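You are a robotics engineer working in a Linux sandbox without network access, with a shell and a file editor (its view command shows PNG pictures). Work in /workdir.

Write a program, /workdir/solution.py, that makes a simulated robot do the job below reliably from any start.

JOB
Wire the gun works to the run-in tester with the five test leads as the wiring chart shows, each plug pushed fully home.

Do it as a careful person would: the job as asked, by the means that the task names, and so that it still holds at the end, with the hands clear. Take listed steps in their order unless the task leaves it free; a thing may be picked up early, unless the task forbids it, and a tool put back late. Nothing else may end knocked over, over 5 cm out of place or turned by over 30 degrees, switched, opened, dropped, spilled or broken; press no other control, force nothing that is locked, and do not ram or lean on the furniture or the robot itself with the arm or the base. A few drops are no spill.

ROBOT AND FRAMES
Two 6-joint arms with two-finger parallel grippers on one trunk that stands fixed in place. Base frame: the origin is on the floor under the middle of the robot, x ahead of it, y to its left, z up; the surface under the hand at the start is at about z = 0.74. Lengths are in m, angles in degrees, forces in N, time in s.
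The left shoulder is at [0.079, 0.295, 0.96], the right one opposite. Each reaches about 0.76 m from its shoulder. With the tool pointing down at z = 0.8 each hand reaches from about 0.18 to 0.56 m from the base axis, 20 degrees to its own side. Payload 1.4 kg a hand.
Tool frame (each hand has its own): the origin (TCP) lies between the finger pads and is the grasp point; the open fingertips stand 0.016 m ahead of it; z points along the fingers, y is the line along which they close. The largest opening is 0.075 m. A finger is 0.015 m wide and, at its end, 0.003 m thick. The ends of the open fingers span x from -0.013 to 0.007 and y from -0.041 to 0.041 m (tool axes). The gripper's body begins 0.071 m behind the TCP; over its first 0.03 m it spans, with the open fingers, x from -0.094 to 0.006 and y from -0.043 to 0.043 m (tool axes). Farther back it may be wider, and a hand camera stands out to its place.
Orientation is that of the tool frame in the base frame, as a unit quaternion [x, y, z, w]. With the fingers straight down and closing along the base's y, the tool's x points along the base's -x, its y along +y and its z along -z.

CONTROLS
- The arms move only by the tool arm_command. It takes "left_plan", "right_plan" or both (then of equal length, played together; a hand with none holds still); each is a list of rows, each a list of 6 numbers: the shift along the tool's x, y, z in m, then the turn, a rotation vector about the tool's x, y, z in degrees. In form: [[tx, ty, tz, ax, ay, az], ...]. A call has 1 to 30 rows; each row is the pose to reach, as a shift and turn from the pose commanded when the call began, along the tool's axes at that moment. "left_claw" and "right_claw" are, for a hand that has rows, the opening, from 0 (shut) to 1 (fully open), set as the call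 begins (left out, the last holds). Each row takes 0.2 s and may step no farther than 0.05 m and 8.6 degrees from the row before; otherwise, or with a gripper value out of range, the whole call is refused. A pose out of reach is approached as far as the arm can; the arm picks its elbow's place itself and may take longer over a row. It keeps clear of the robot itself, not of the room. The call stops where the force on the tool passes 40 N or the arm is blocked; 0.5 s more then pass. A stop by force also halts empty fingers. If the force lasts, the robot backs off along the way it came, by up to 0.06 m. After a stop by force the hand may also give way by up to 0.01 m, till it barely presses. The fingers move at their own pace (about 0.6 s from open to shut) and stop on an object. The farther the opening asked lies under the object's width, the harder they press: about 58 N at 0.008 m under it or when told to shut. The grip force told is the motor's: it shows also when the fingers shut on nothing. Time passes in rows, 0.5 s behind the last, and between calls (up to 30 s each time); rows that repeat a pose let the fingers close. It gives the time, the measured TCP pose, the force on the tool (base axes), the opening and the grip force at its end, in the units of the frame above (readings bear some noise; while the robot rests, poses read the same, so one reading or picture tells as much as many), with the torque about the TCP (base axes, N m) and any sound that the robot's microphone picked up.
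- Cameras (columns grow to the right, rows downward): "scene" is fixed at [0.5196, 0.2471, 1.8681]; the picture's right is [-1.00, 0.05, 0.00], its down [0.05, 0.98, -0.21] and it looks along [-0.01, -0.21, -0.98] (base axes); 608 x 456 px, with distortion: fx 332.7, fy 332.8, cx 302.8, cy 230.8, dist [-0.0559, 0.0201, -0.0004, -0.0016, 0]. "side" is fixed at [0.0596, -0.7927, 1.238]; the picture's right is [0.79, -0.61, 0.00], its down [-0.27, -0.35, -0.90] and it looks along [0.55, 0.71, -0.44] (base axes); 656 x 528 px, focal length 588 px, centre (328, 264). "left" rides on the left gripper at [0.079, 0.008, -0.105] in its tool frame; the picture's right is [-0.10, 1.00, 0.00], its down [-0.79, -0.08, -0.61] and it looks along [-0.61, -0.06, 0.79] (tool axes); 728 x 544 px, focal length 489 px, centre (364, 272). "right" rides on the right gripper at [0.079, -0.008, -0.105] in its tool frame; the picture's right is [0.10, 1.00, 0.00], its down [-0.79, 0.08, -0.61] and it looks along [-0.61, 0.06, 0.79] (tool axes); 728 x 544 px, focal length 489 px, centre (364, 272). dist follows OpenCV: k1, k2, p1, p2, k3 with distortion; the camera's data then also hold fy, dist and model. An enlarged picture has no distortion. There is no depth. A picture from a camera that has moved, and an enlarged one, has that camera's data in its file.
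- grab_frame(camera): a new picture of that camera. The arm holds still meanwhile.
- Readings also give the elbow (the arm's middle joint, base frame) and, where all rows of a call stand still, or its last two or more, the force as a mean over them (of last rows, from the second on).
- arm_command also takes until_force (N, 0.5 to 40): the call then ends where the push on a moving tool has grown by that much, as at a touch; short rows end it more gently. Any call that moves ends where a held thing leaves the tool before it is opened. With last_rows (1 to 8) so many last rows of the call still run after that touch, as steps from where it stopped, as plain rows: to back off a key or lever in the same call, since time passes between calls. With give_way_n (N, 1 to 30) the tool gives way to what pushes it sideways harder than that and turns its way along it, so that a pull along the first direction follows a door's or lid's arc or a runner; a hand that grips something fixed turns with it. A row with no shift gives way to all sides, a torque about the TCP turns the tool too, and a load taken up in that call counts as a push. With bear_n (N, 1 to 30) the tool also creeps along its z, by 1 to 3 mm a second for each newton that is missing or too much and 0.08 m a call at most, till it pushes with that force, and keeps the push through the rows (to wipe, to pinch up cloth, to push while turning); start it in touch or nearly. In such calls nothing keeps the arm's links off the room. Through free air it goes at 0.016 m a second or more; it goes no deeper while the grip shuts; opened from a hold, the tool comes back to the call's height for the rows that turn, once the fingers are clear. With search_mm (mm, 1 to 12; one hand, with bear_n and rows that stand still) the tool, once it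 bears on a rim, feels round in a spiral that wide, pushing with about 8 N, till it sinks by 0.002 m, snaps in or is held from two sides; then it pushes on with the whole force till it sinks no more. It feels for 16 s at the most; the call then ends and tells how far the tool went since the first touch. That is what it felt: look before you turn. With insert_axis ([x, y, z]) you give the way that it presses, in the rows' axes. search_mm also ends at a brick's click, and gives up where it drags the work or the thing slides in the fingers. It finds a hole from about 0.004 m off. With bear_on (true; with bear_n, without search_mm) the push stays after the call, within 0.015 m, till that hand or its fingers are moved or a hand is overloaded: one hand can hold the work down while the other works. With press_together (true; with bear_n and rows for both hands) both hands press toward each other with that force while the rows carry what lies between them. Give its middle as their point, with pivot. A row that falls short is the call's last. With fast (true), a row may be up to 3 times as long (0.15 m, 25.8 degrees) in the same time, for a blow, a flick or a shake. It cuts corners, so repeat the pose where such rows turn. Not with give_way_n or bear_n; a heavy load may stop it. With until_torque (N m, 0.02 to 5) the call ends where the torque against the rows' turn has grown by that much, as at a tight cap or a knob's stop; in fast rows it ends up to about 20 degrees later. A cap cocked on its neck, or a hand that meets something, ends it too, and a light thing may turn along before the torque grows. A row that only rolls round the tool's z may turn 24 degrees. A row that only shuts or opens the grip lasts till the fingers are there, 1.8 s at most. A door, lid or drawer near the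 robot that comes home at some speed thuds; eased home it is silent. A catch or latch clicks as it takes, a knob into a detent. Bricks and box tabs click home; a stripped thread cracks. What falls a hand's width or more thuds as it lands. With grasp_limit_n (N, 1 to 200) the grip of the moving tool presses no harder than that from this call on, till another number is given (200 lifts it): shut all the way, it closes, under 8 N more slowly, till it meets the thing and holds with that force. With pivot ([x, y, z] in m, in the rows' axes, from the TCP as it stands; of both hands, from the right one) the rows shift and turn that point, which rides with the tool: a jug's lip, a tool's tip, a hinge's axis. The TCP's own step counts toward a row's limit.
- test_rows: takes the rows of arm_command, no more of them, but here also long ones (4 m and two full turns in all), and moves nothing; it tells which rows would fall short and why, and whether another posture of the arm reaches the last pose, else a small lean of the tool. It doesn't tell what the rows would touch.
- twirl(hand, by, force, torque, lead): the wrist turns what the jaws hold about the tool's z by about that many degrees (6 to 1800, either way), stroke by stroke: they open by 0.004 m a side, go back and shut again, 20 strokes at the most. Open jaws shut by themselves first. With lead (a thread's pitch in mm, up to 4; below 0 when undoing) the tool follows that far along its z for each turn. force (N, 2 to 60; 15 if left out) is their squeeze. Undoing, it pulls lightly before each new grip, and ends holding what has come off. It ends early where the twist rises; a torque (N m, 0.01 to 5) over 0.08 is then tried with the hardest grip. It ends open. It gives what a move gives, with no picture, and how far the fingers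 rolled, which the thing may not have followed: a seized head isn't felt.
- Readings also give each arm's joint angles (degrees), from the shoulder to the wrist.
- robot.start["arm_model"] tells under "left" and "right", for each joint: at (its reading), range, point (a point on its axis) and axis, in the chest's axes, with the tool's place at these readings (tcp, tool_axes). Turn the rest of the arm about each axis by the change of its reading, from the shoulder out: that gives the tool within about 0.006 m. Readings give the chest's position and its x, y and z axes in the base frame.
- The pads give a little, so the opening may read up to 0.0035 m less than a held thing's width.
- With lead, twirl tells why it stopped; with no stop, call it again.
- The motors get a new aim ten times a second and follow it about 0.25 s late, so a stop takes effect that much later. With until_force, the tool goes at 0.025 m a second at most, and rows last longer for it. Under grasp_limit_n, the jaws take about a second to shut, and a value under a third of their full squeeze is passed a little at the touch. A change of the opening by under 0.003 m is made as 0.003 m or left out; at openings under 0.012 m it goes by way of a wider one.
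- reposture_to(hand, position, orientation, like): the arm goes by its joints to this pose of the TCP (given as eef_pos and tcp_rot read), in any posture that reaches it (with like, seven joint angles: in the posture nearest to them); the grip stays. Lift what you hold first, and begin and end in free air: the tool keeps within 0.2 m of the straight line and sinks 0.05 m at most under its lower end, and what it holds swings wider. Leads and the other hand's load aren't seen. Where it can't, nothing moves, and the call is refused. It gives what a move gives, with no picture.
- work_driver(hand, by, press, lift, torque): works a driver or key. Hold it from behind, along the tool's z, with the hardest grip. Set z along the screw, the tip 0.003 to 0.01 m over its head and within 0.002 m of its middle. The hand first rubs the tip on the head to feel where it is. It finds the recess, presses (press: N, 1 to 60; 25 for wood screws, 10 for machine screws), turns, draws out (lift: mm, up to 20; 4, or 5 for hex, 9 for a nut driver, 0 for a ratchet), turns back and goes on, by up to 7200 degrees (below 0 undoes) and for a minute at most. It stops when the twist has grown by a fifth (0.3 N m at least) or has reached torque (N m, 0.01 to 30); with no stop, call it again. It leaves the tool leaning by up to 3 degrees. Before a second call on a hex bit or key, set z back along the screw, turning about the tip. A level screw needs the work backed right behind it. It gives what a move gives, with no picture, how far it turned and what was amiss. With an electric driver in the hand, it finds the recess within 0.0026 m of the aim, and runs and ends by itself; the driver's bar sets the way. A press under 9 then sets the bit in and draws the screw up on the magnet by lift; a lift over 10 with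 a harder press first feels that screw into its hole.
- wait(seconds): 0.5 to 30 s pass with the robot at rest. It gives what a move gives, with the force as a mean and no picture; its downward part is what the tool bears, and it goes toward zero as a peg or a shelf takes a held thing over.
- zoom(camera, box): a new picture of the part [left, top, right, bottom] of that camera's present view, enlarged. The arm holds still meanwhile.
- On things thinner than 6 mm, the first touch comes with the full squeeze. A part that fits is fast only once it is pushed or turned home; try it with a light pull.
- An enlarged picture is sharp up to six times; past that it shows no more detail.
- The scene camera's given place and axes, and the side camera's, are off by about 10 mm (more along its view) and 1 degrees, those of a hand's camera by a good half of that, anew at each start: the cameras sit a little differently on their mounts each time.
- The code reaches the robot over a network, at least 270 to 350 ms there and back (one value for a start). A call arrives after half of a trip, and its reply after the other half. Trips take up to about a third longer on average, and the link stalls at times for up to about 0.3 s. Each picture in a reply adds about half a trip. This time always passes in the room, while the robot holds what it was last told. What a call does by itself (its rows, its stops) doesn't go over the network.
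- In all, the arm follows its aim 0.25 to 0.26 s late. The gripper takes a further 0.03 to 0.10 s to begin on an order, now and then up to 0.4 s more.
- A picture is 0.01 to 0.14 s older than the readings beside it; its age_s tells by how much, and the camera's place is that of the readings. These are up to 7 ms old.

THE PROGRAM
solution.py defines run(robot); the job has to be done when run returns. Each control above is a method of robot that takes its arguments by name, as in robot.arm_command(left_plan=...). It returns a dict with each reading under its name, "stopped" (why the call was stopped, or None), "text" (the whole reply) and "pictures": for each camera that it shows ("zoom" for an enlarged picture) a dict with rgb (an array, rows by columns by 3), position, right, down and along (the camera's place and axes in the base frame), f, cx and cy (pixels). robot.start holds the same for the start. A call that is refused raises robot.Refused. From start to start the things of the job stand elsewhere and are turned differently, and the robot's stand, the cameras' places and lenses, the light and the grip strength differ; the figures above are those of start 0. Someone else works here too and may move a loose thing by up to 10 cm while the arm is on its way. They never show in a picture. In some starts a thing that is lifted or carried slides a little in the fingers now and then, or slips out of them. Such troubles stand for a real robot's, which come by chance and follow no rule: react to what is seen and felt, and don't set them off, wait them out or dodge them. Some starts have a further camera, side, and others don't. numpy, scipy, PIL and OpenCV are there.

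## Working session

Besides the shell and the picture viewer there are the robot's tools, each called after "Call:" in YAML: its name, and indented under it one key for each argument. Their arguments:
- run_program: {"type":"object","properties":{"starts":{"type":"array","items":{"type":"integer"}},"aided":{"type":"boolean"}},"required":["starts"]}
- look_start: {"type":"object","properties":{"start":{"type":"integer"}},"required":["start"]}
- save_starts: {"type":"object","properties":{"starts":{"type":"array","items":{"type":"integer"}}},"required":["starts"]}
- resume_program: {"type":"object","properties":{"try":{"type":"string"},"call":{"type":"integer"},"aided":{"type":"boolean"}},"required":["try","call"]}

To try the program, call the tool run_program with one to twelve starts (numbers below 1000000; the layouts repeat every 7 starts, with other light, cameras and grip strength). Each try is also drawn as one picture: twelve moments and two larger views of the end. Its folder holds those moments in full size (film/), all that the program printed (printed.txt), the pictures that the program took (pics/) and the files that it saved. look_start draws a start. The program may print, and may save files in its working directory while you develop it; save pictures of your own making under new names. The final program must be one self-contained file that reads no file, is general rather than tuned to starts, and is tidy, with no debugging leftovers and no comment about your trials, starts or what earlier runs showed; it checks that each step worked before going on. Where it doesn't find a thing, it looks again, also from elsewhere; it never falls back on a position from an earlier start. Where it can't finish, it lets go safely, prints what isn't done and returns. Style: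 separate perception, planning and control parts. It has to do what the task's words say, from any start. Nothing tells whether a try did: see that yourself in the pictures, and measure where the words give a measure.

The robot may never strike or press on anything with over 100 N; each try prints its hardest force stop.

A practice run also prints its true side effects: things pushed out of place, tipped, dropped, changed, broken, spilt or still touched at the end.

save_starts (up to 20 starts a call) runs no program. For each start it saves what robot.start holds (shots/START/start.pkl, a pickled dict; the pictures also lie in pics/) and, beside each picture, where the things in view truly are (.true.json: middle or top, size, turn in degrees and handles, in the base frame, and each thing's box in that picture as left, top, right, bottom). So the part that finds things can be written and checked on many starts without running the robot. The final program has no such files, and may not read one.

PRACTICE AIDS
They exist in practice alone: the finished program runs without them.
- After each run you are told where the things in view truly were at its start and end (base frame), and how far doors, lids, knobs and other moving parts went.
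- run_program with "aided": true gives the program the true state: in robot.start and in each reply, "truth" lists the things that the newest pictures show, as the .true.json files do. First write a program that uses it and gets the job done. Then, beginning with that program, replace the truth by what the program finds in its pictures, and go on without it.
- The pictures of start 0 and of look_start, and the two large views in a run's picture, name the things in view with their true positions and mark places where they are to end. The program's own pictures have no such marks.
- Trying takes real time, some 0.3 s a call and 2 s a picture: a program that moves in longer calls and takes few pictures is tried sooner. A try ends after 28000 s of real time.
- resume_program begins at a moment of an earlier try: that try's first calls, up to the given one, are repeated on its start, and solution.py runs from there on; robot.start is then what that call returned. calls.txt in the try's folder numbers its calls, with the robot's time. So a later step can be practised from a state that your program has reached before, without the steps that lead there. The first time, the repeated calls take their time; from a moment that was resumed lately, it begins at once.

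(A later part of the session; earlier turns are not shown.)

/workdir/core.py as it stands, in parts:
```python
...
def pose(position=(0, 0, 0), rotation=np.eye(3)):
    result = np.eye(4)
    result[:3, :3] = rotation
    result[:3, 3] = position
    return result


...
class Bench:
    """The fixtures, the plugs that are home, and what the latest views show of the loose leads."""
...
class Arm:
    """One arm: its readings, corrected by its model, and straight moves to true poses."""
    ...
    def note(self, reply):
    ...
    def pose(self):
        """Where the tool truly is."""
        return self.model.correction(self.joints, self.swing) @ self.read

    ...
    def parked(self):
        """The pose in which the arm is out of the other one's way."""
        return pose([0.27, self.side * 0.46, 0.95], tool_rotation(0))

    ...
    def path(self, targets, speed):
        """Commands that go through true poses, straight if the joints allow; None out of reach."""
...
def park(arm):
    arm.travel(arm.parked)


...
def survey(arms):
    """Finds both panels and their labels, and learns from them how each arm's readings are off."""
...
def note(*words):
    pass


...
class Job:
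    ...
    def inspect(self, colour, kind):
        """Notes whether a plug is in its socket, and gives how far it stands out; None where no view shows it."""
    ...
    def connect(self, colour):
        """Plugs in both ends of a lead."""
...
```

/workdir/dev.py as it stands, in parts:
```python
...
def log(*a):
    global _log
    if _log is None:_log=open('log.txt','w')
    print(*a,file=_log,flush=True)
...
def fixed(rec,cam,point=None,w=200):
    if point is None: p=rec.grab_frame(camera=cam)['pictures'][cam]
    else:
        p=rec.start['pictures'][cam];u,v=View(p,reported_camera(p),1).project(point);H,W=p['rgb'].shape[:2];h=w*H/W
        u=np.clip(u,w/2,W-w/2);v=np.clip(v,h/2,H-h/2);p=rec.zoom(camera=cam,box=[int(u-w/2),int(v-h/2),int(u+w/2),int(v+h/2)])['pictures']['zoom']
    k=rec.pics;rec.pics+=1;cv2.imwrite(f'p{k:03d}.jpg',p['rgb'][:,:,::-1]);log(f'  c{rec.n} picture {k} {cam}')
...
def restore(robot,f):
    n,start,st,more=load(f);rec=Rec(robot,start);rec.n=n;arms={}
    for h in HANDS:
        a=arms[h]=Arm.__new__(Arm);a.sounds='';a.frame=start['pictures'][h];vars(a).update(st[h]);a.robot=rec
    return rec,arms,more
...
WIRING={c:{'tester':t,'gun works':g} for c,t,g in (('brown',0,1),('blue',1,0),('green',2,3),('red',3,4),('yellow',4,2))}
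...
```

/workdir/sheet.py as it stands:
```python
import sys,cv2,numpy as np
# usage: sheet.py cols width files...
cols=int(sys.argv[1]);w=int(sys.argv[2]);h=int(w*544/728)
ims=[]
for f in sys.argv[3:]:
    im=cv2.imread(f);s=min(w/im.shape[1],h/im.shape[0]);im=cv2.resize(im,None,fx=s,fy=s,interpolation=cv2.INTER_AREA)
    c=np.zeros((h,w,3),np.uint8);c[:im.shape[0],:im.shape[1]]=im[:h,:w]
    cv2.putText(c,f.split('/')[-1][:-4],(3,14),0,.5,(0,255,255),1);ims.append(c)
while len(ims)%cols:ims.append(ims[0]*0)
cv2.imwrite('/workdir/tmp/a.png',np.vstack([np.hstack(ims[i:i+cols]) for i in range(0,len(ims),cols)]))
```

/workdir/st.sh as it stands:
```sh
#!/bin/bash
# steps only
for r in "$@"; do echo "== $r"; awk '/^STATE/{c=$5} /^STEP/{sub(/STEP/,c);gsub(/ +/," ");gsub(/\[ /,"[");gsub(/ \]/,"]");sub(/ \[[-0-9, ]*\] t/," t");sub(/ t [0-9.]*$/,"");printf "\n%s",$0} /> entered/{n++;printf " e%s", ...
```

```bash
cd /workdir; ./st.sh 048_start165; grep -B1 "tugged" runs/048_start165/log.txt | cut -c1-200; tail -25 runs/048_start165/log.txt | cut -c1-200; ls runs/048_start165/*.png
```

```text
== 048_start165
 g-2.3 P15 P18 P21! g-2. <Taking the red plug out of the tester, as the green lead seems to be caught behind it.>
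776 drag green L [.28 .15] 29 r3 -> [.41 .02]
792 IN green L [.46 .01] 21 tester < green plug has moved out of reach.>
806 IN green L [.45 .01] 24 tester < green plug has moved out of reach.>
820 drag green L [.45 .01] 25 r-8 -> [.39 .08] < green plug has moved out of reach.>
834 drag green L [.45 .01] 25 r-8 -> [.39 .08] < green plug has moved out of reach.>
859 pull green R [.37 -.01] 163 r12 -> [.26 -.24]
883 drag green L [.27 -.14] 37 r3 -> [.39 .08] < L hand is held back.>
core.Setback: the L hand is held back
core.Setback: the L stopped
  c698 t=1310.8 r n=8 [0.4451 0.0826 0.7833] [ 0.3 32.7  0.3] e=[ 6.8  1.7  4.9  1.4 -1.3 -0.3] F=[ 0.1 -2.1 -0.2] gap=0.0132 g=51.8 
    > tugged  [11.2  2.1  0.2  0.3  0.5  0.8]
  c699 t=1313.3 r n=8 [0.444  0.083  0.7831] [ 0.5 32.2  0.2] e=[17.5  2.6  6.3  2.2 -2.9 -1.3] F=[ 1.9 -1.8 -0.2] gap=0.013 g=51.8 
    > tugged  [10.1  2.5 -0.3  0.2  1.   0.9]
  c700 t=1315.8 r n=8 [0.4422 0.0826 0.783 ] [ 0.4 32.   0.1] e=[27.5  3.   7.5  2.9 -4.7 -2.4] F=[ 4.2 -2.7  0.1] gap=0.013 g=51.7 
    > tugged  [ 8.2  2.1 -0.6  0.1  1.3  0.8]
  c701 t=1318.2 r n=8 [0.4013 0.0786 0.7773] [ 4.1 25.1 -3.1] e=[-2.1  0.5  1.6  0.2 -0.   0.3] F=[-1.5 -2.3 -0.5] gap=0.013 g=52.4  || heard: pop
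    > tugged heard: pop [-34.2  -0.2 -11.1  -3.4   8.    4.3]
--
  c739 t=1389.4 r n=8 [0.4465 0.1261 0.7836] [ 0.6 32.5  6. ] e=[ 9.4  4.   4.2  2.4 -1.7  0.1] F=[ 0.9 -2.1 -0.9] gap=0.0141 g=51.7 
    > tugged  [10.7  3.1  0.1  1.   0.6  1.1]
  c740 t=1391.8 r n=8 [0.4457 0.1266 0.7836] [ 0.7 32.4  5.7] e=[20.3  5.1  5.6  3.1 -3.5 -0.9] F=[ 2.9 -1.8 -0.6] gap=0.0141 g=51.8 
    > tugged  [9.9 3.6 0.  0.7 0.7 1.2]
  c741 t=1394.5 r n=8 [0.4449 0.1271 0.7847] [ 0.8 32.3  5.4] e=[31.3  6.5  7.9  3.7 -5.4 -1.9] F=[11.3  8.1 -0.5] gap=0.0141 g=52.1 
    > tugged  [9.  4.1 1.  0.4 0.8 1.3]
  c742 t=1397.0 r n=8 [0.4435 0.1261 0.7845] [ 1.  31.8  5.5] e=[41.7  6.7  8.6  4.7 -6.9 -2.8] F=[14.3 10.9  0.4] gap=0.0141 g=52.5 
    > tugged  [7.5 3.3 0.5 0.5 1.3 1.6]
  c743 t=1399.5 r n=8 [0.442  0.1261 0.7838] [ 1.2 31.7  5.3] e=[52.   8.1  8.5  5.5 -8.7 -3.7] F=[ 7.7 -1.4 -0.2] gap=0.0141 g=51.9 
    > tugged  [ 6.   3.3 -0.3  0.3  1.4  1.7]
  c744 t=1401.9 r n=8 [0.4403 0.1263 0.7839] [ 1.3 31.5  5. ] e=[ 62.4   9.7   8.9   6.1 -10.5  -4.5] F=[ 4.9 -6.2 -1.1] gap=0.0141 g=52.0 
    > tugged  [ 4.3  3.6 -0.4  0.   1.6  1.9]
  c745 t=1404.4 r n=8 [0.439  0.1265 0.7844] [ 1.6 31.4  5.1] e=[ 73.1  11.5   9.5   7.1 -12.3  -5.3] F=[12.  -1.3  0.4] gap=0.0141 g=51.5 
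    > tugged  [2.9 4.  0.  0.  1.7 2.1]
  c746 t=1407.0 r n=8 [0.3566 0.1133 0.7778] [ 6.7 17.4 -1.6] e=[ 2.5 -0.3  0.2  0.1 -0.8 -0.5] F=[-3.2 -4.3  0. ] gap=0.0139 g=52.1  || heard: pop
    > tugged heard: pop [-83.5  -7.8 -15.6  -7.4  15.4   7.5]
                                                                             ~~~~~~~~~~^^^^^^^^^^^^^^^^^^^^^
  File "/workdir/core.py", line 2278, in bring
    self.drag(colour, *plan)
    ~~~~~~~~~^^^^^^^^^^^^^^^
  File "/workdir/dev.py", line 86, in g
    return f(s,colour,arm,plug,*a)
  File "/workdir/core.py", line 2193, in drag
    with self.handling(arm, colour) as handling:
         ~~~~~~~~~~~~~^^^^^^^^^^^^^
    self.gen.throw(value)
    ~~~~~~~~~~~~~~^^^^^^^
  File "/workdir/core.py", line 2174, in handling
    handling.give_up()
    ~~~~~~~~~~~~~~~~^^
  File "/workdir/core.py", line 2120, in give_up
    self.let_go(0.04 * Z - (0.02 * X if self.carried or self.origin is None else 0.0))
    ~~~~~~~~~~~^^^^^^^^^^^^^^^^^^^^^^^^^^^^^^^^^^^^^^^^^^^^^^^^^^^^^^^^^^^^^^^^^^^^^^^
  File "/workdir/core.py", line 1970, in let_go
    self.arm.move(shifted(self.arm.pose, way))
    ~~~~~~~~~~~~~^^^^^^^^^^^^^^^^^^^^^^^^^^^^^
  File "/workdir/core.py", line 1538, in move
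    raise Setback(f"the {self.hand} hand was stopped on its way")
core.Setback: the left hand was stopped on its way

runs/048_start165/film.png
runs/048_start165/map0776drag.png
runs/048_start165/map0792plug.png
runs/048_start165/map0806plug.png
runs/048_start165/map0820drag.png
runs/048_start165/map0834drag.png
runs/048_start165/map0859pull.png
runs/048_start165/map0883drag.png
```

View /workdir/runs/048_start165/film.png

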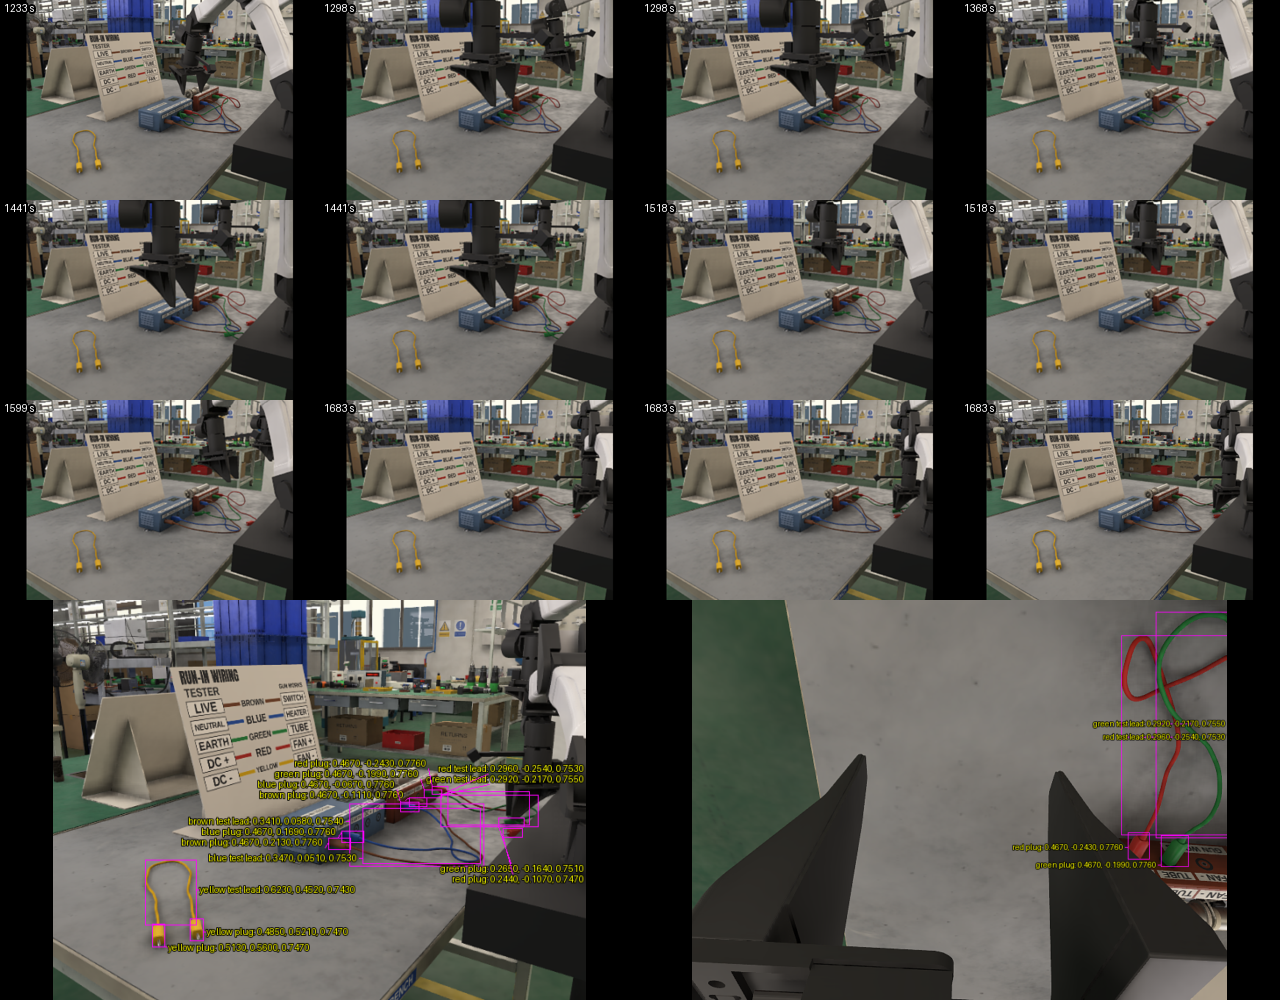

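```bash
cd /workdir; awk '/STATE s776/,/STATE s820/' runs/048_start165/log.txt | cut -c1-190 | head -70; awk '/STATE s883/,/Traceback/' runs/048_start165/log.txt | cut -c1-220; python sheet.py 2 1400 runs/048_start165/map0776drag.png runs/048_start165/map0792plug.png runs/048_start165/map0859pull.png runs/048_start165/map0883drag.png
```

```text
STATE s776 at call 776
STEP drag green left [0.2805 0.156 ] 29 True 3 -> [0.41 0.02] [31, 30, 29, 28] t 1460.0
  c777 t=1468.0 l n=26 [0.2724 0.1474 0.8103] [-150.8    2.5   -0.1] e=[ 4.4 -2.1  0.9  0.3 -0.4  0.2] F=[ 0.9 -0.7  1.2] gap=0.05 g=0.1 
  c778 picture 40
  c779 t=1470.2 l n=3 [0.2709 0.1456 0.7786] [-149.6    2.8   -0.1] e=[ 4.4 -2.  -0.7  0.1 -0.1 -0.2] F=[ 2.  -1.7 -0.3] gap=0.0279 g=0.1 
  c780 picture 41
    > zoom 0.82 [-1.7 -0.9  0.3 19.6 16.2 -4. ]
  c781 t=1472.2 l n=3 [0.2649 0.146  0.7633] [-150.2    3.     0.2] e=[ 4.2 -1.1  0.7  0.  -0.2  0.3] F=[-0.3  1.7  0.8] gap=0.0279 g=0.1 
  c782 t=1473.7 l n=3 [0.2638 0.1459 0.7548] [-150.4    3.    -0.4] e=[ 2.9 -0.9  0.7  0.4  0.1  0.6] F=[-0.1  0.7  2.5] gap=0.0277 g=0.0 
  c783 t=1475.2 l n=2 [0.2663 0.143  0.7546] [-151.4    3.     0.3] e=[ 5.6 -3.7  0.5 -0.2 -0.4 -0.4] F=[-1.   1.3  1.8] gap=0.0134 g=52.0 
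    > grasp [ 0.2  3.2  0.  19.7 16.6 -2.1]
  c784 t=1476.6 l n=3 [0.2694 0.1403 0.7767] [-151.9    3.    -0.1] e=[ 2.9 -3.1 -2.8  0.3  0.3 -0.6] F=[ 1.1 -0.2 -1.4] gap=0.0132 g=52.1 
  c785 t=1485.1 l n=13 [0.4008 0.0103 0.7808] [-152.5    2.9    0.3] e=[ 3.6 -3.5  1.4 -0.2 -0.2 -0.6] F=[-2.1  0.7  1.1] gap=0.0132 g=51.7 {'until_force': 14.0}
  c786 t=1486.6 l n=3 [0.4023 0.0084 0.7719] [-153.2    3.1   -0.2] e=[ 1.4 -2.3  1.5  0.1  0.2 -0.8] F=[-1.4  1.  -0.4] gap=0.0132 g=52.5 
  c787 t=1488.1 l n=3 [0.4032 0.0082 0.7578] [-152.9    2.9    0.4] e=[ 3.8 -4.4  3.5 -0.2 -0.  -1.3] F=[ 0.6 -1.7  1.8] gap=0.0132 g=52.5 
  c788 t=1489.5 l n=3 [0.4023 0.0094 0.7552] [-152.4    2.7    0.3] e=[ 5.5 -5.1  3.1 -0.3 -0.5 -1.2] F=[-0.6  1.   0.4] gap=0.0132 g=52.1 
  c789 t=1491.0 l n=2 [0.4015 0.0102 0.7539] [-152.2    2.8    0.3] e=[ 4.7 -4.3  1.7 -0.4 -0.4 -1.1] F=[-0.3  0.  -0.4] gap=0.0283 g=0.0 
  c790 t=1492.6 l n=4 [0.403  0.0096 0.802 ] [-152.1    2.9   -0.3] e=[ 1.4 -1.1 -6.7  0.5  0.5  0.2] F=[-0.4  1.5 -0.2] gap=0.0283 g=0.1 
  c791 t=1497.7 l n=21 [0.3731 0.0276 0.8875] [-30.4  -0.4   0.2] e=[ 2.6 -2.9 -3.1  0.3  0.3 -0.3] F=[ 2.5 -1.8  0.3] gap=0.0748 g=0.0 
  c792 picture 42
STATE s792 at call 792
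STEP plug_in green left [0.4611 0.0157] 21 tester t 1497.7
  c793 t=1502.6 l n=16 [0.44   0.0055 0.8113] [20.6 33.  -0.1] e=[ 3.9 -1.9  1.4 -0.1 -0.  -0.2] F=[-3.7  4.6  1. ] gap=0.0498 g=0.0 
  c794 picture 43
PRINT Trying again, as the green plug has moved out of reach.
  c795 t=1504.8 l n=2 [0.4408 0.0057 0.8097] [20.5 33.   0. ] e=[ 4.6 -1.7 -0.2  0.  -0.  -0.3] F=[-1.5  1.5 -1. ] gap=0.0277 g=0.0 
  c796 t=1506.2 l n=3 [0.425  0.0065 0.844 ] [20.5 32.7  0.6] e=[ 3.9 -0.3 -5.6  0.3  0.6 -0.1] F=[ 1.1 -0.8  0.2] gap=0.0277 g=0.1 
  c797 t=1510.1 l n=15 [0.2613 0.4179 0.9391] [ 0.  -9.4  0.2] e=[ 1.3 -1.7 -0.9  0.2 -0.6  0.1] F=[-0.2  0.1 -0.1] gap=0.0745 g=0.1 
  c798 picture 44
  c799 t=1512.6 l n=5 [0.3725 0.4772 0.9715] [-0.1  0.1  0.8] e=[ 2.6 -2.3  1.5  0.7 -0.1 -0. ] F=[-1.9 -1.8 -1.1] gap=0.0 g=38.5 
  c800 picture 45
  c801 t=1515.0 l n=5 [0.4502 0.4006 0.962 ] [0.  8.  0.3] e=[ 0.6 -0.3  2.1  0.2  0.  -0.1] F=[-0.8  0.2  0.5] gap=0.075 g=0.1 
  c802 picture 46
  c803 t=1518.0 l n=8 [0.3836 0.1581 0.9686] [-0.2  0.3  0.2] e=[ 3.6 -2.7 -1.2  0.1 -0.2 -0.3] F=[-1.2  0.6 -0.6] gap=0.0 g=40.4 
  c804 picture 47
  c805 t=1520.4 l n=5 [0.2839 0.0989 0.9368] [ 0.2 -9.9  0.5] e=[ 3.6 -1.6 -3.1  0.5 -0.1  0.1] F=[ 2.  -1.4  0.3] gap=0.0748 g=0.2 
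  c806 picture 48
STATE s806 at call 806
STEP plug_in green left [0.4595 0.0176] 24 tester t 1520.4
  c807 t=1525.4 l n=14 [0.439  0.0054 0.8129] [23.9 33.  -0.4] e=[ 3.8 -2.2  3.1 -0.3 -0.2 -0.2] F=[-0.4  0.7  0.2] gap=0.0498 g=0.0 
  c808 picture 49
PRINT Trying again, as the green plug has moved out of reach.
  c809 t=1527.5 l n=2 [0.4391 0.0064 0.8126] [24.  33.  -0.4] e=[ 3.8 -1.3  2.7 -0.4 -0.2 -0.1] F=[-0.1  0.6  0.3] gap=0.0277 g=0.1 
  c810 t=1529.2 l n=4 [0.4222 0.0066 0.8466] [23.9 32.6  0.5] e=[ 2.7 -0.9 -6.   0.7  0.8 -0.2] F=[-0.1 -0.1 -0.7] gap=0.0277 g=0.0 
  c811 t=1533.0 l n=15 [0.2623 0.4144 0.9393] [ 0.3 -9.7  0.2] e=[ 2.3 -5.2 -0.7  0.2 -0.3  0.4] F=[-1.5 -0.5 -0.3] gap=0.075 g=0.0 
  c812 picture 50
  c813 t=1535.5 l n=5 [0.3722 0.4776 0.9714] [0.1 0.1 0.7] e=[ 2.3 -1.9  1.4  0.6 -0.1  0.2] F=[3.1 0.5 1.5] gap=0.0 g=40.0 
  c814 picture 51
  c815 t=1537.9 l n=5 [0.4512 0.4001 0.962 ] [0.2 8.1 0.3] e=[ 1.7 -0.8  2.1  0.2 -0.1  0. ] F=[6.1 2.1 1.6] gap=0.0748 g=0.0 
  c816 picture 52
  c817 t=1541.0 l n=8 [0.3841 0.1585 0.9693] [-0.3  0.5  0. ] e=[ 4.1 -2.3 -0.5 -0.  -0.4 -0.4] F=[-1.6  0.8 -0.8] gap=0.0 g=38.0 
  c818 picture 53
  c819 t=1543.4 l n=5 [0.2826 0.0996 0.9377] [  0.1 -10.1   0.6] e=[ 2.2 -0.9 -2.2  0.6  0.2 -0. ] F=[ 1.6 -1.1  0.8] gap=0.075 g=0.1 
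  c820 picture 54
STATE s820 at call 820
STATE s883 at call 883
STEP drag green left [ 0.2756 -0.1463] 37 True 3 -> [0.39 0.08] [48, 55, 57, 58, 34] t 1662.3
  c884 t=1667.2 r n=11 [ 0.2689 -0.4586  0.9503] [0.1 0.3 0.2] e=[-1.3  0.6  0.3  0.1 -0.3  0. ] F=[-0.2  0.6 -0.9] gap=0.075 g=0.0 
  c885 t=1673.1 l n=25 [ 0.2689 -0.1576  0.8108] [-142.5    3.2    0.2] e=[ 3.9 -3.2  1.4 -0.4  0.1 -0.1] F=[ 0.5 -1.2  0.4] gap=0.0496 g=0.0 
  c886 picture 78
  c887 t=1675.4 l n=3 [ 0.2649 -0.1574  0.7791] [-145.6    3.    -0.2] e=[ 5.  -0.2 -0.7  0.2  0.2  0.2] F=[-0.8  0.9 -0.2] gap=0.0275 g=0.1 
  c888 picture 79
    > zoom 0.84 [ 0.3  0.6  1.6 10.9 19.4 -2.3]
  c889 t=1677.4 l n=3 [ 0.261  -0.1606  0.7702] [-146.2    2.5    0.9] e=[ 7.5 -3.6  5.9 -0.3 -0.8  0.3] F=[ 1.4 -2.7  2.2] gap=0.0275 g=0.0 
  c890 t=1678.9 l n=3 [ 0.2606 -0.16    0.768 ] [-146.4    2.6    1.1] e=[ 9.8 -6.4 17.3 -0.9 -1.7  0.3] F=[ 0.6 -1.1  4.4] gap=0.0275 g=0.1 
  c891 t=1680.3 l n=3 [ 0.2633 -0.1631  0.7743] [-146.3    2.5    1.6] e=[ 3.4 -2.8  6.3 -0.4 -0.4  0.1] F=[-0.6  3.2  0.3] gap=0.0277 g=0.5 
PRINT Trying again, as the left hand is held back.
  c892 t=1681.6 l n=2 [ 0.2633 -0.1631  0.7742] [-146.3    2.5    1.6] e=[ 0.   0.  -0.1  0.   0.   0. ] F=[-1.7  2.1  1.6] gap=0.0277 g=0.1 
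  c893 t=1682.9 l n=4 [ 0.2576 -0.161   0.7765] [-146.3    2.3    0.8] e=[ 13.5   1.1 -37.5   0.7   0.3  -0.1] F=[ 1.1 -1.7 -0.7] gap=0.0275 g=0.1  || None || left hand out of reach, approached as far as the arm can: row
Traceback (most recent call last):
```

View /workdir/tmp/a.png

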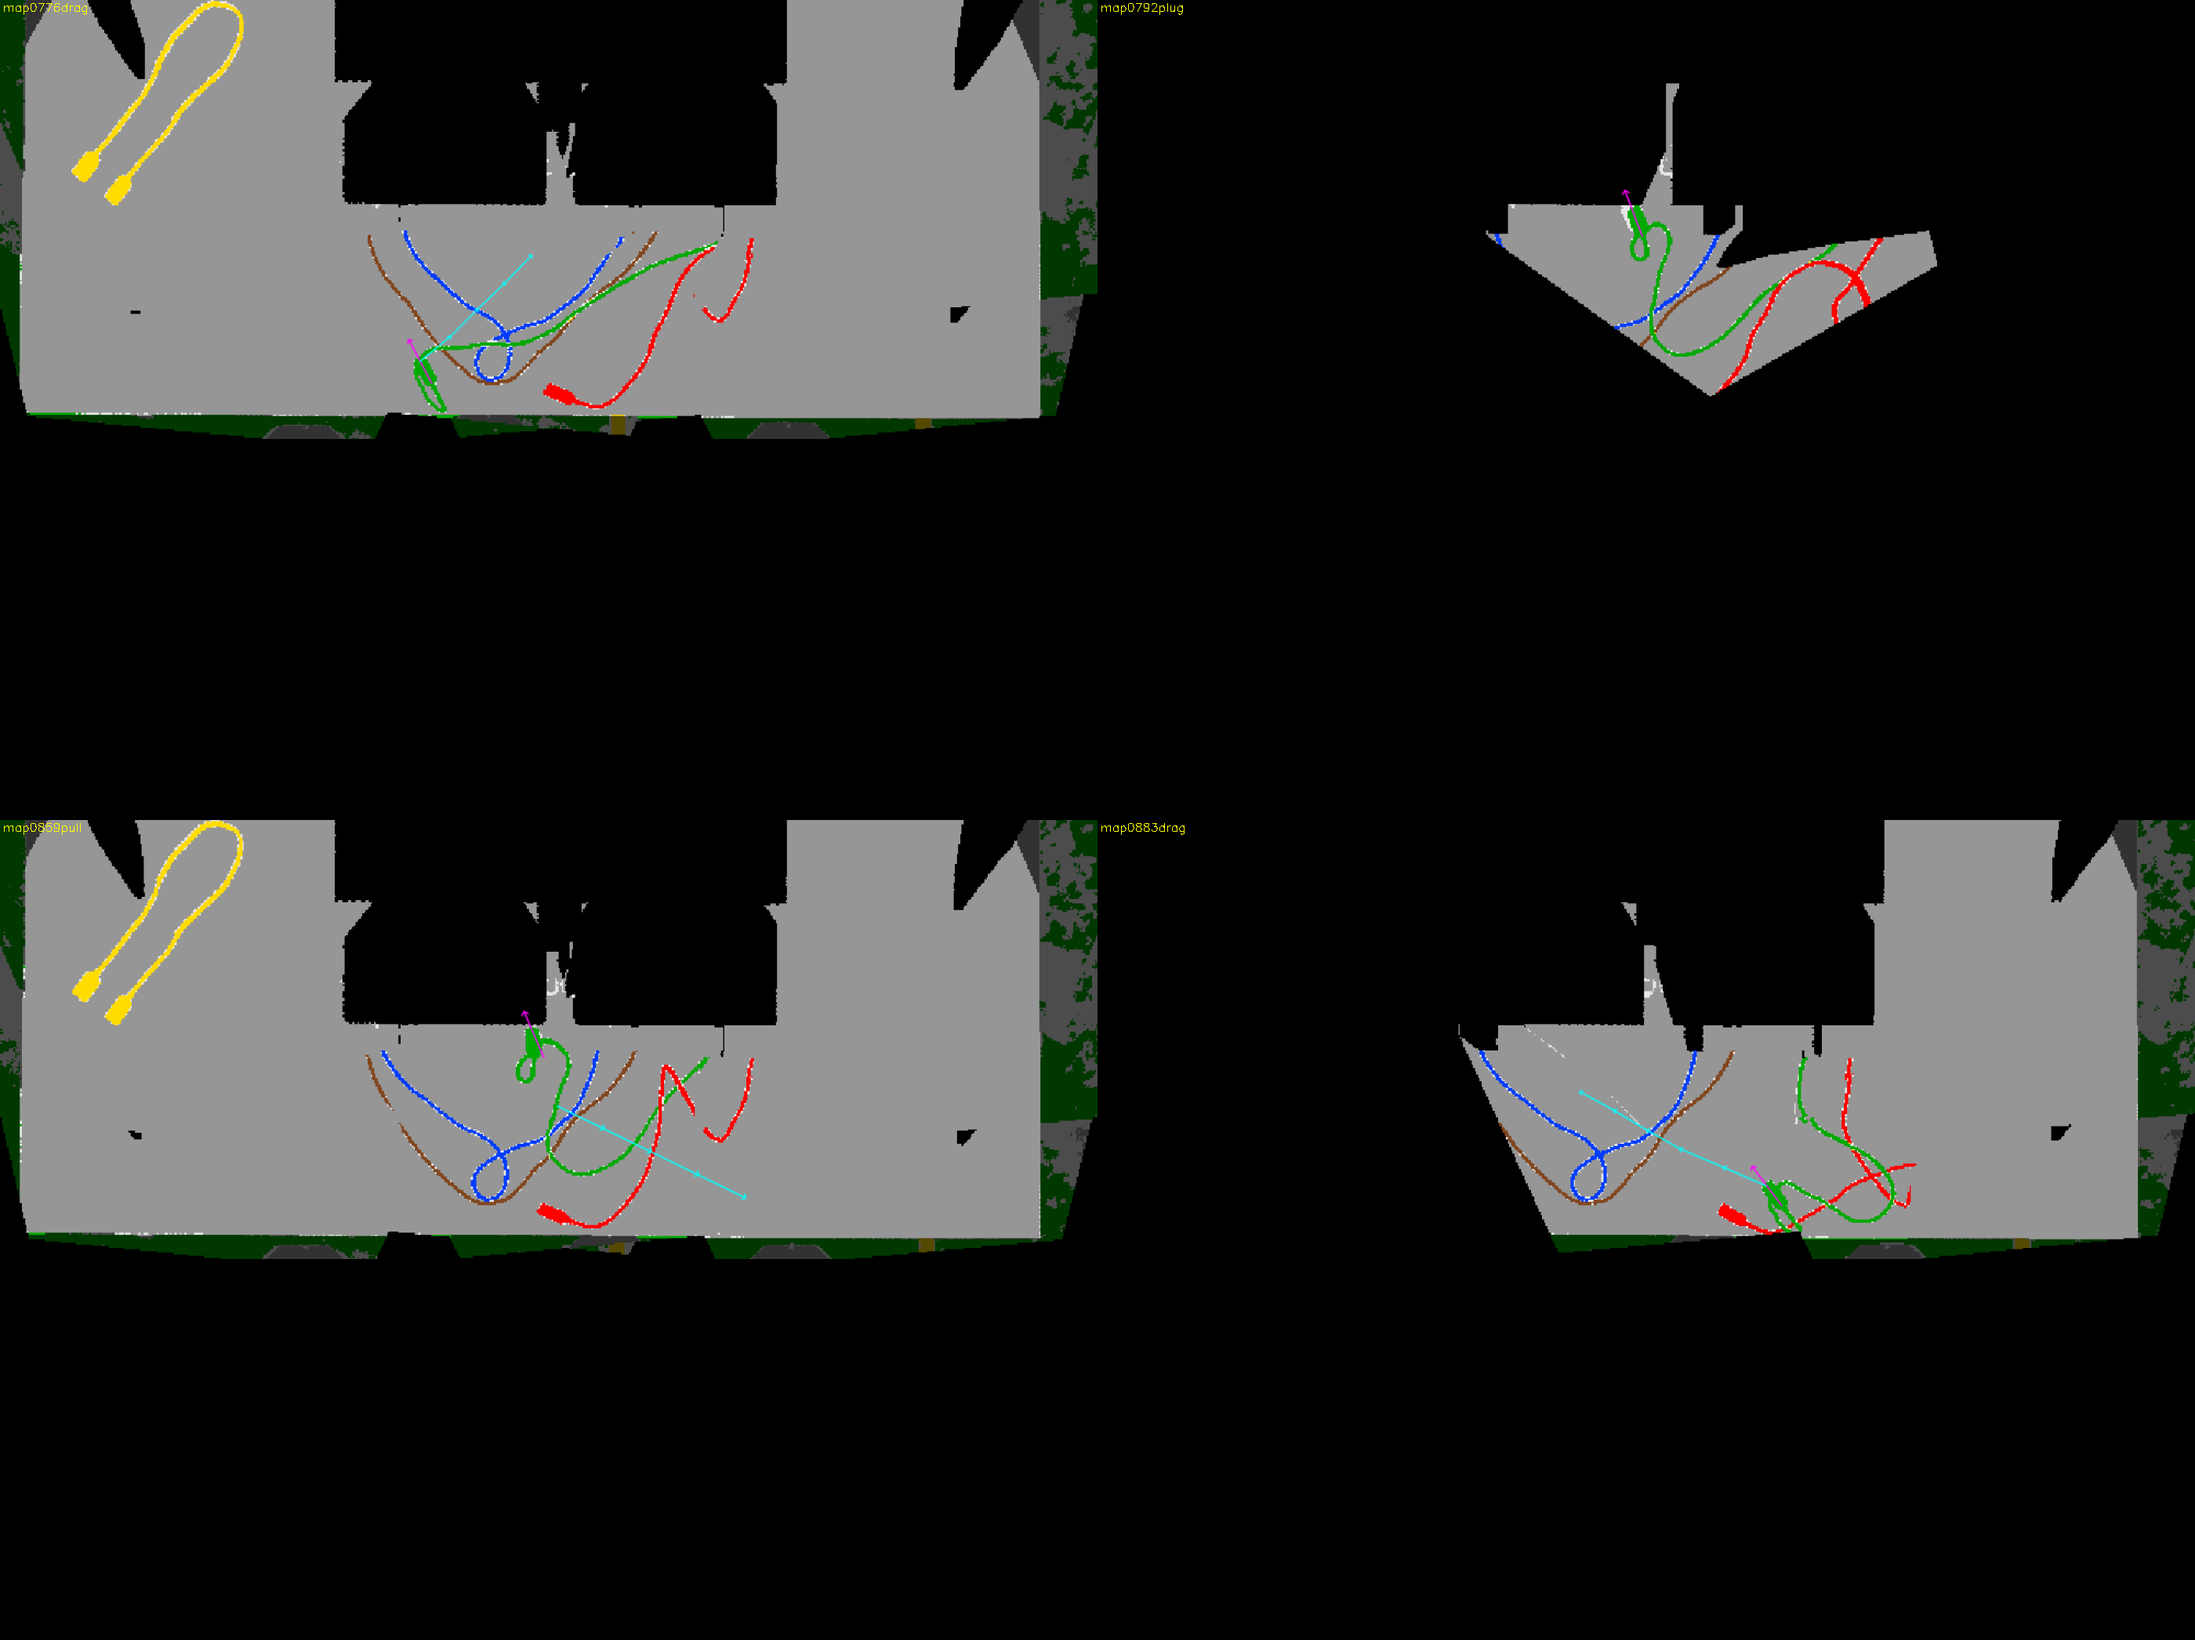

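```bash
cd /workdir; R=runs/048_start165; python sheet.py 3 640 $R/p040.jpg $R/p041.jpg $R/p042.jpg $R/p043.jpg $R/p078.jpg $R/p079.jpg; awk '/c746 /,/c760 /' $R/log.txt | cut -c1-180
```

```text
  c746 t=1407.0 r n=8 [0.3566 0.1133 0.7778] [ 6.7 17.4 -1.6] e=[ 2.5 -0.3  0.2  0.1 -0.8 -0.5] F=[-3.2 -4.3  0. ] gap=0.0139 g=52.1  || heard: pop
    > tugged heard: pop [-83.5  -7.8 -15.6  -7.4  15.4   7.5]
  c747 t=1408.4 r n=3 [0.3377 0.1069 0.777 ] [ 6.7 16.5 -2.3] e=[ 2.4 -3.6 -5.9 -0.6  0.1 -0.5] F=[ 2.8  5.4 -1.6] gap=0.0139 g=52.3 
  c748 t=1409.9 r n=3 [0.3367 0.1031 0.7948] [ 6.4 16.1 -2.7] e=[-0.2 -3.9 -7.3 -0.5  0.2 -0.3] F=[ 3.6  7.2 -1.4] gap=0.0139 g=52.0 
  c749 t=1418.9 r n=17 [0.2545 0.1256 0.8409] [69.  31.3 -0.6] e=[  3.1 -10.4  -3.9  -2.   -0.   -1. ] F=[ 1.   0.3 -0.6] gap=0.013 g=49.0 {'until_force': 14.0}
  c750 t=1421.3 r n=8 [0.2534 0.136  0.7855] [69.8 32.7 -0.5] e=[ 1.8 -0.1  6.1 -0.6 -0.4 -0.2] F=[ 1.5 -2.8  0.8] gap=0.013 g=48.7 
  c751 t=1422.8 r n=3 [0.254  0.1365 0.7773] [69.7 32.5 -0.5] e=[ 0.3  1.1  4.9 -0.7 -0.4  0. ] F=[ 1.1 -2.1  0.7] gap=0.013 g=49.0 
  c752 t=1424.2 r n=3 [0.2563 0.1411 0.7633] [69.6 34.3 -0.5] e=[ 2.9  6.  10.5  0.3 -1.3 -0.2] F=[ 1.1 -2.6  1.3] gap=0.013 g=48.3 
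  c753 t=1425.6 r n=3 [0.2545 0.1396 0.7594] [69.9 34.4  0.1] e=[ 4.3  9.6 12.1  1.5 -1.6 -0.1] F=[ 1.4 -2.7  2. ] gap=0.013 g=48.8 
  c754 t=1427.1 r n=2 [0.2535 0.1398 0.7593] [70.1 34.3  0.4] e=[ 3.2  9.8 12.   1.5 -1.3  0.1] F=[ 0.4 -2.   2.8] gap=0.0273 g=0.1 
  c755 t=1428.8 r n=4 [0.2507 0.1487 0.8198] [71.2 36.2  0.9] e=[-3.1  9.4  6.   1.9 -0.3  1.1] F=[ 0.3 -0.5 -1.7] gap=0.0281 g=0.2 
SURE False
  c756 t=1433.5 r n=19 [ 0.2627 -0.4144  0.9379] [ 0.5 -9.9  0.8] e=[ 2.6  5.  -2.1  0.7 -0.   0.5] F=[-0.5  1.3 -0.1] gap=0.075 g=0.0 
  c757 picture 30
  c758 t=1435.9 r n=5 [ 0.3749 -0.475   0.9667] [ 0.4 -0.1  0.2] e=[ 4.8  4.1 -3.2  0.1  0.1  0.3] F=[-1.8  1.4 -0.8] gap=0.0 g=35.2 
  c759 picture 31
  c760 t=1438.3 r n=5 [ 0.446  -0.4027  0.9616] [0.3 7.8 0.2] e=[-3.6 -2.5  1.6  0.1  0.3  0.4] F=[-3.5 -0.5 -0.7] gap=0.0748 g=0.1 
```

View /workdir/tmp/a.png

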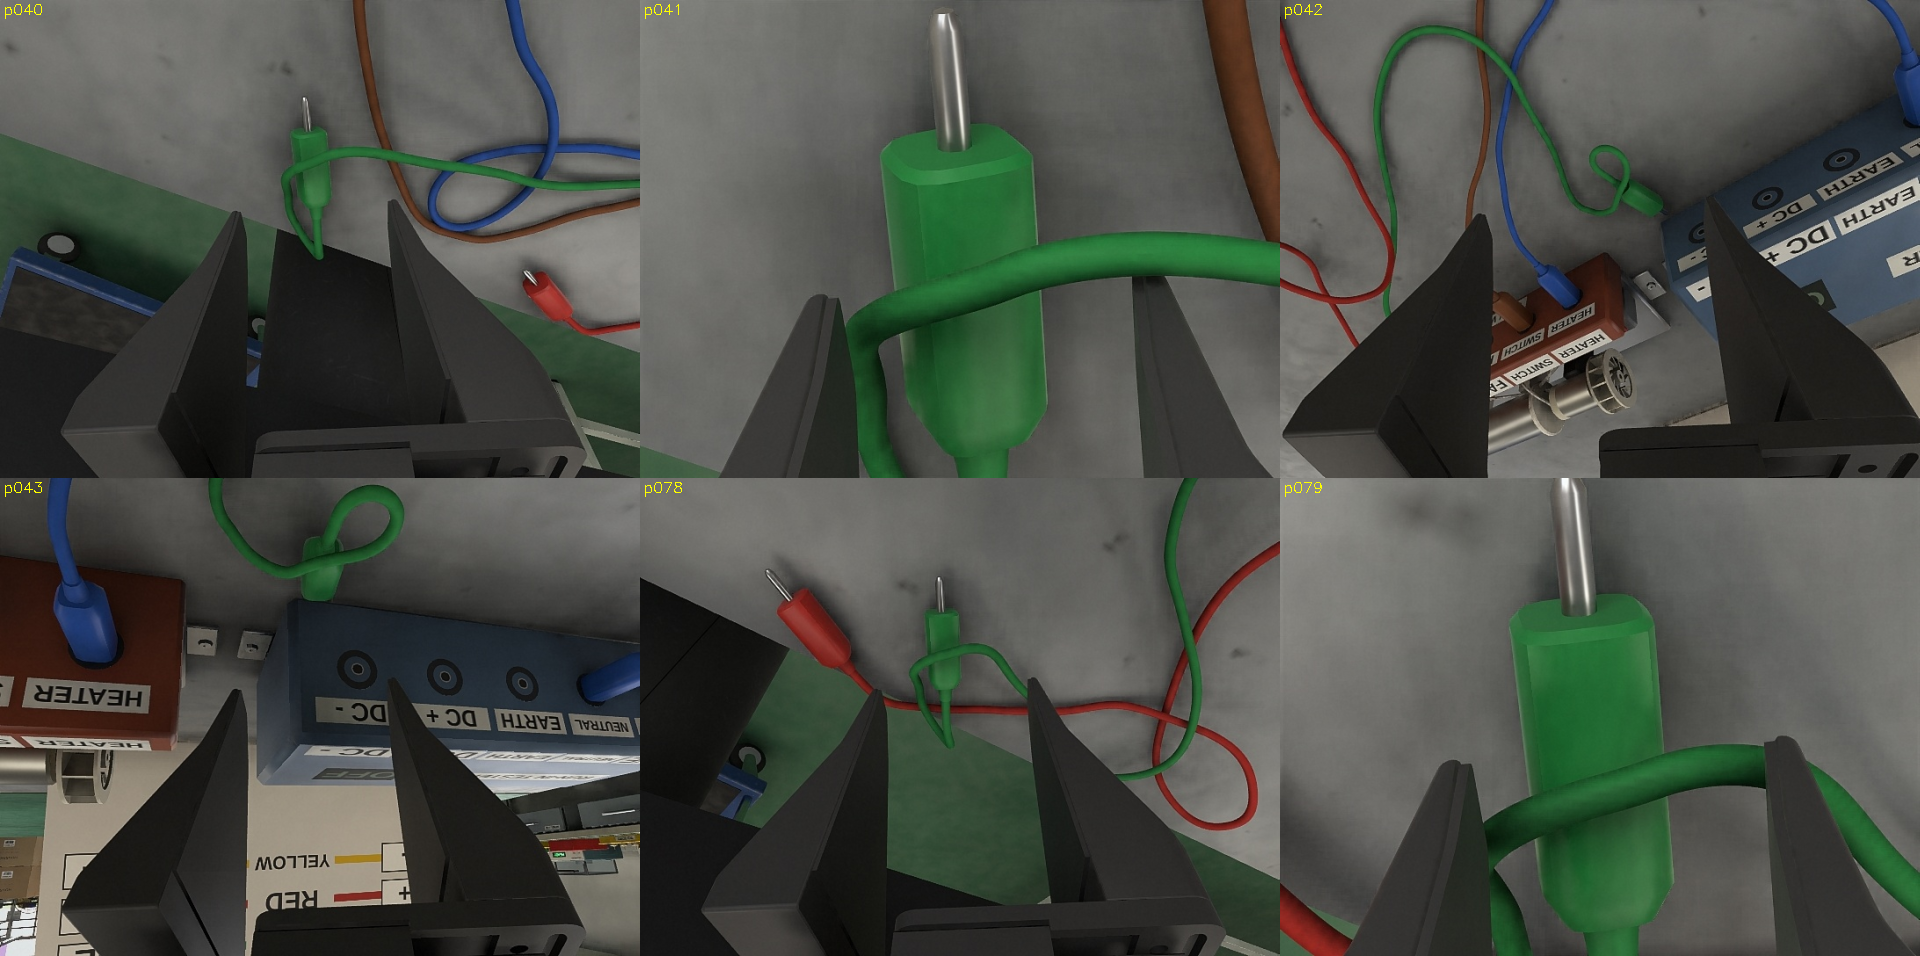

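```bash
cd /workdir; cat > solution.py <<'E'
import sys;sys.path.insert(0,"/workdir")
from dev import *
def run(robot):
    try:
        rec,arms,m=restore(robot,'/workdir/runs/046_start165/survey.state');rec.n=521;rec.limit=800
        for a in arms.values():
            a.note(robot.start);a.commanded=a.read
        b=Bench(m['panels'],WIRING);b.seated={(c,k) for c in ('blue','brown') for k in b.panels}|{('green','tester')};b.snapped=set(b.seated)
        job=Job(arms,b);job.active=min(arms.values(),key=lambda a:-np.linalg.norm(a.pose[:3,3]-a.parked[:3,3]))
        mv=Arm.travel
        def travel(s,t,**k):
            mv(s,t,**k)
            if 0.01<s.gap<0.02: fixed(rec,'side')
        Arm.travel=travel
        job.connect('green');Arm.travel=mv;job.inspect('green','tester');job.connect('red');log('END',b.seated);park(job.active)
    except BaseException: log(traceback.format_exc())
E
```

```text
(no output)
```

Call:
resume_program:
  try: "runs/044_start165"
  call: 521

```text
start 165: the program ran to its end; ended at 1307 s after 182 calls; force stops 0; side effects: none; picture: runs/049_start165/film.png
truly, at the start (base frame, m): brown test lead middle [0.572, -0.324, 0.743]; brown plug middle [0.429, -0.337, 0.747], turned -23.0 degrees; brown plug middle [0.418, -0.29, 0.747], turned 113.0 degrees; blue test lead middle [0.535, 0.282, 0.744]; blue plug middle [0.379, 0.269, 0.747], turned -128.0 degrees; blue plug middle [0.401, 0.312, 0.747], turned -3.0 degrees; green test lead middle [0.557, 0.35, 0.743]; green plug middle [0.407, 0.385, 0.747], turned 26.0 degrees; green plug middle [0.425, 0.43, 0.747], turned 19.0 degrees; red test lead middle [0.587, -0.445, 0.743]; red plug middle [0.442, -0.499, 0.747], turned -9.0 degrees; red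 plug middle [0.433, -0.452, 0.747], turned -51.0 degrees; yellow test lead middle [0.622, 0.45, 0.743]; yellow plug middle [0.485, 0.521, 0.747], turned -36.0 degrees; yellow plug middle [0.513, 0.56, 0.747], turned -99.0 degrees
truly, at the end (base frame, m): brown test lead middle [0.342, 0.059, 0.753]; brown plug middle [0.467, 0.213, 0.776], turned 90.0 degrees; brown plug middle [0.467, -0.111, 0.776], turned -41.0 degrees; blue test lead middle [0.349, 0.053, 0.753]; blue plug middle [0.467, -0.067, 0.776], turned -62.0 degrees; blue plug middle [0.467, 0.169, 0.776], turned -57.0 degrees; green test lead middle [0.411, -0.001, 0.761]; green plug middle [0.467, -0.199, 0.776], turned 90.0 degrees; green plug middle [0.467, 0.125, 0.776], turned 73.0 degrees; red test lead middle [0.37, -0.078, 0.768]; red plug middle [0.467, 0.081, 0.776], turned -29.0 degrees; red plug middle [0.467, -0.243, 0.776], turned -60.0 degrees; yellow test lead middle [0.623, 0.452, 0.743]; yellow plug middle [0.485, 0.521, 0.747], turned 174.0 degrees; yellow plug middle [0.513, 0.56, 0.747], turned -99.0 degrees
```

```bash
cd /workdir; R=runs/049_start165; ./st.sh 049_start165; grep "side" $R/log.txt; awk '/STEP plug_in green/,/tip/' $R/log.txt | cut -c1-170 | head -40; python sheet.py 4 480 $(grep "side" $R/log.txt | awk '{printf "runs/049_start165/p%03d.jpg ",$3}') $(ls $R/map*.png)
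```

```text
== 049_start165

531 IN green L [.47 .44] 83 gun P8 e10.6 P15! g1.2 g-0.1
596 drag red R [.41 -.45] -169 r3 -> [.35 -.18]
622 drag red L [.33 -.18] 133 r33 -> [.29 -.06]
638 IN red R [.28 -.06] 100 gun P8 e12.2 P15! g0.9
675 IN red R [.40 -.55] -95 tester P8 e10.4 P15! g0.5
END {('blue', 'gun'), ('brown', 'gun'), ('red', 'gun'), ('green', 'gun'), ('blue', 'tester'), ('brown', 'tester'), ('red', 'tester'), ('green', 'tester')}
  c542 picture 9 side
  c544 picture 10 side
STEP plug_in green left [0.4731 0.446 ] 83 gun works t 1003.0
  c532 t=1009.5 l n=22 [0.4747 0.4132 0.8128] [82.8 32.7 -0.2] e=[ 5.1 -5.5  2.9 -0.3 -0.2 -0.2] F=[ 0.2 -0.1  0.9] gap=0.05 g=0.0 
  c533 picture 5
  c534 t=1011.8 l n=3 [0.4709 0.421  0.7787] [83.2 33.1 -0.2] e=[ 0.6  2.3 -1.2  0.1 -0.2  0.3] F=[-0.6 -0.2  1.8] gap=0.0279 g=0.1 
  c535 picture 6
    > zoom 0.92 [ 1.2  0.2 -0.2 -0.2 -2.   0.4]
  c536 t=1013.8 l n=3 [0.4692 0.4203 0.7608] [83.3 33.   0.4] e=[-1.8  1.9 -2.4  0.1  0.1  0.2] F=[-2.5 -0.7  1.1] gap=0.0279 g=0.0 
  c537 t=1015.2 l n=3 [0.4705 0.421  0.7548] [83.3 33.1  0.4] e=[-2.4  2.7 -2.5  0.3  0.6  0.1] F=[-2.6 -0.8  0.7] gap=0.0279 g=0.1 
  c538 picture 7
    > zoom 0.9 [ 0.4 -0.3  0.1  0.3 -0.   0.1]
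  c539 t=1017.2 l n=2 [0.4706 0.421  0.7548] [83.3 33.   0.4] e=[-2.2  2.4 -2.5  0.2  0.5  0.1] F=[-1.  -0.4  1. ] gap=0.013 g=52.4 
    > grasp [-0.1 -0.5  0.1 -0.3 -2.   0.2]
  c540 picture 8
    > zoom 0.39 [-0.  -0.2  0.1  0.   0.2 -0.3]
  c541 t=1023.4 l n=23 [0.2773 0.1425 1.0634] [-28.9  50.6   0. ] e=[ 1.8  2.  -5.5  0.3  0.5  0.7] F=[-0.6  0.8 -2.8] gap=0.013 g=51.8 
  c542 picture 9 side
  c543 t=1027.8 l n=15 [ 0.3914 -0.1902  0.793 ] [  0.5  31.3 -24.8] e=[ 3.9  2.1 -2.7  0.2 -0.2  0.5] F=[ 0.6 -0.6 -0.1] gap=0.013 g=52.1 
  c544 picture 10 side
  c545 t=1029.8 l n=3 [ 0.4121 -0.1906  0.7866] [  0.4  31.1 -24.9] e=[ 2.3  3.  -3.1  0.1 -0.1  0.6] F=[-1.8  2.6  0.8] gap=0.013 g=52.2 
  c546 picture 11
    > panel 157 [-0.3 -0.5  0.4 -0.1  0.1 -0. ]
  c547 t=1031.8 l n=3 [ 0.4172 -0.1915  0.7865] [  0.1  30.9 -24.9] e=[ 2.2  2.6 -4.9  0.2  0.   0.7] F=[-2.3  3.3  0.4] gap=0.013 g=51.0 
    > tip [-15.    3.    2.1   0.1   0.1   0.1]
```

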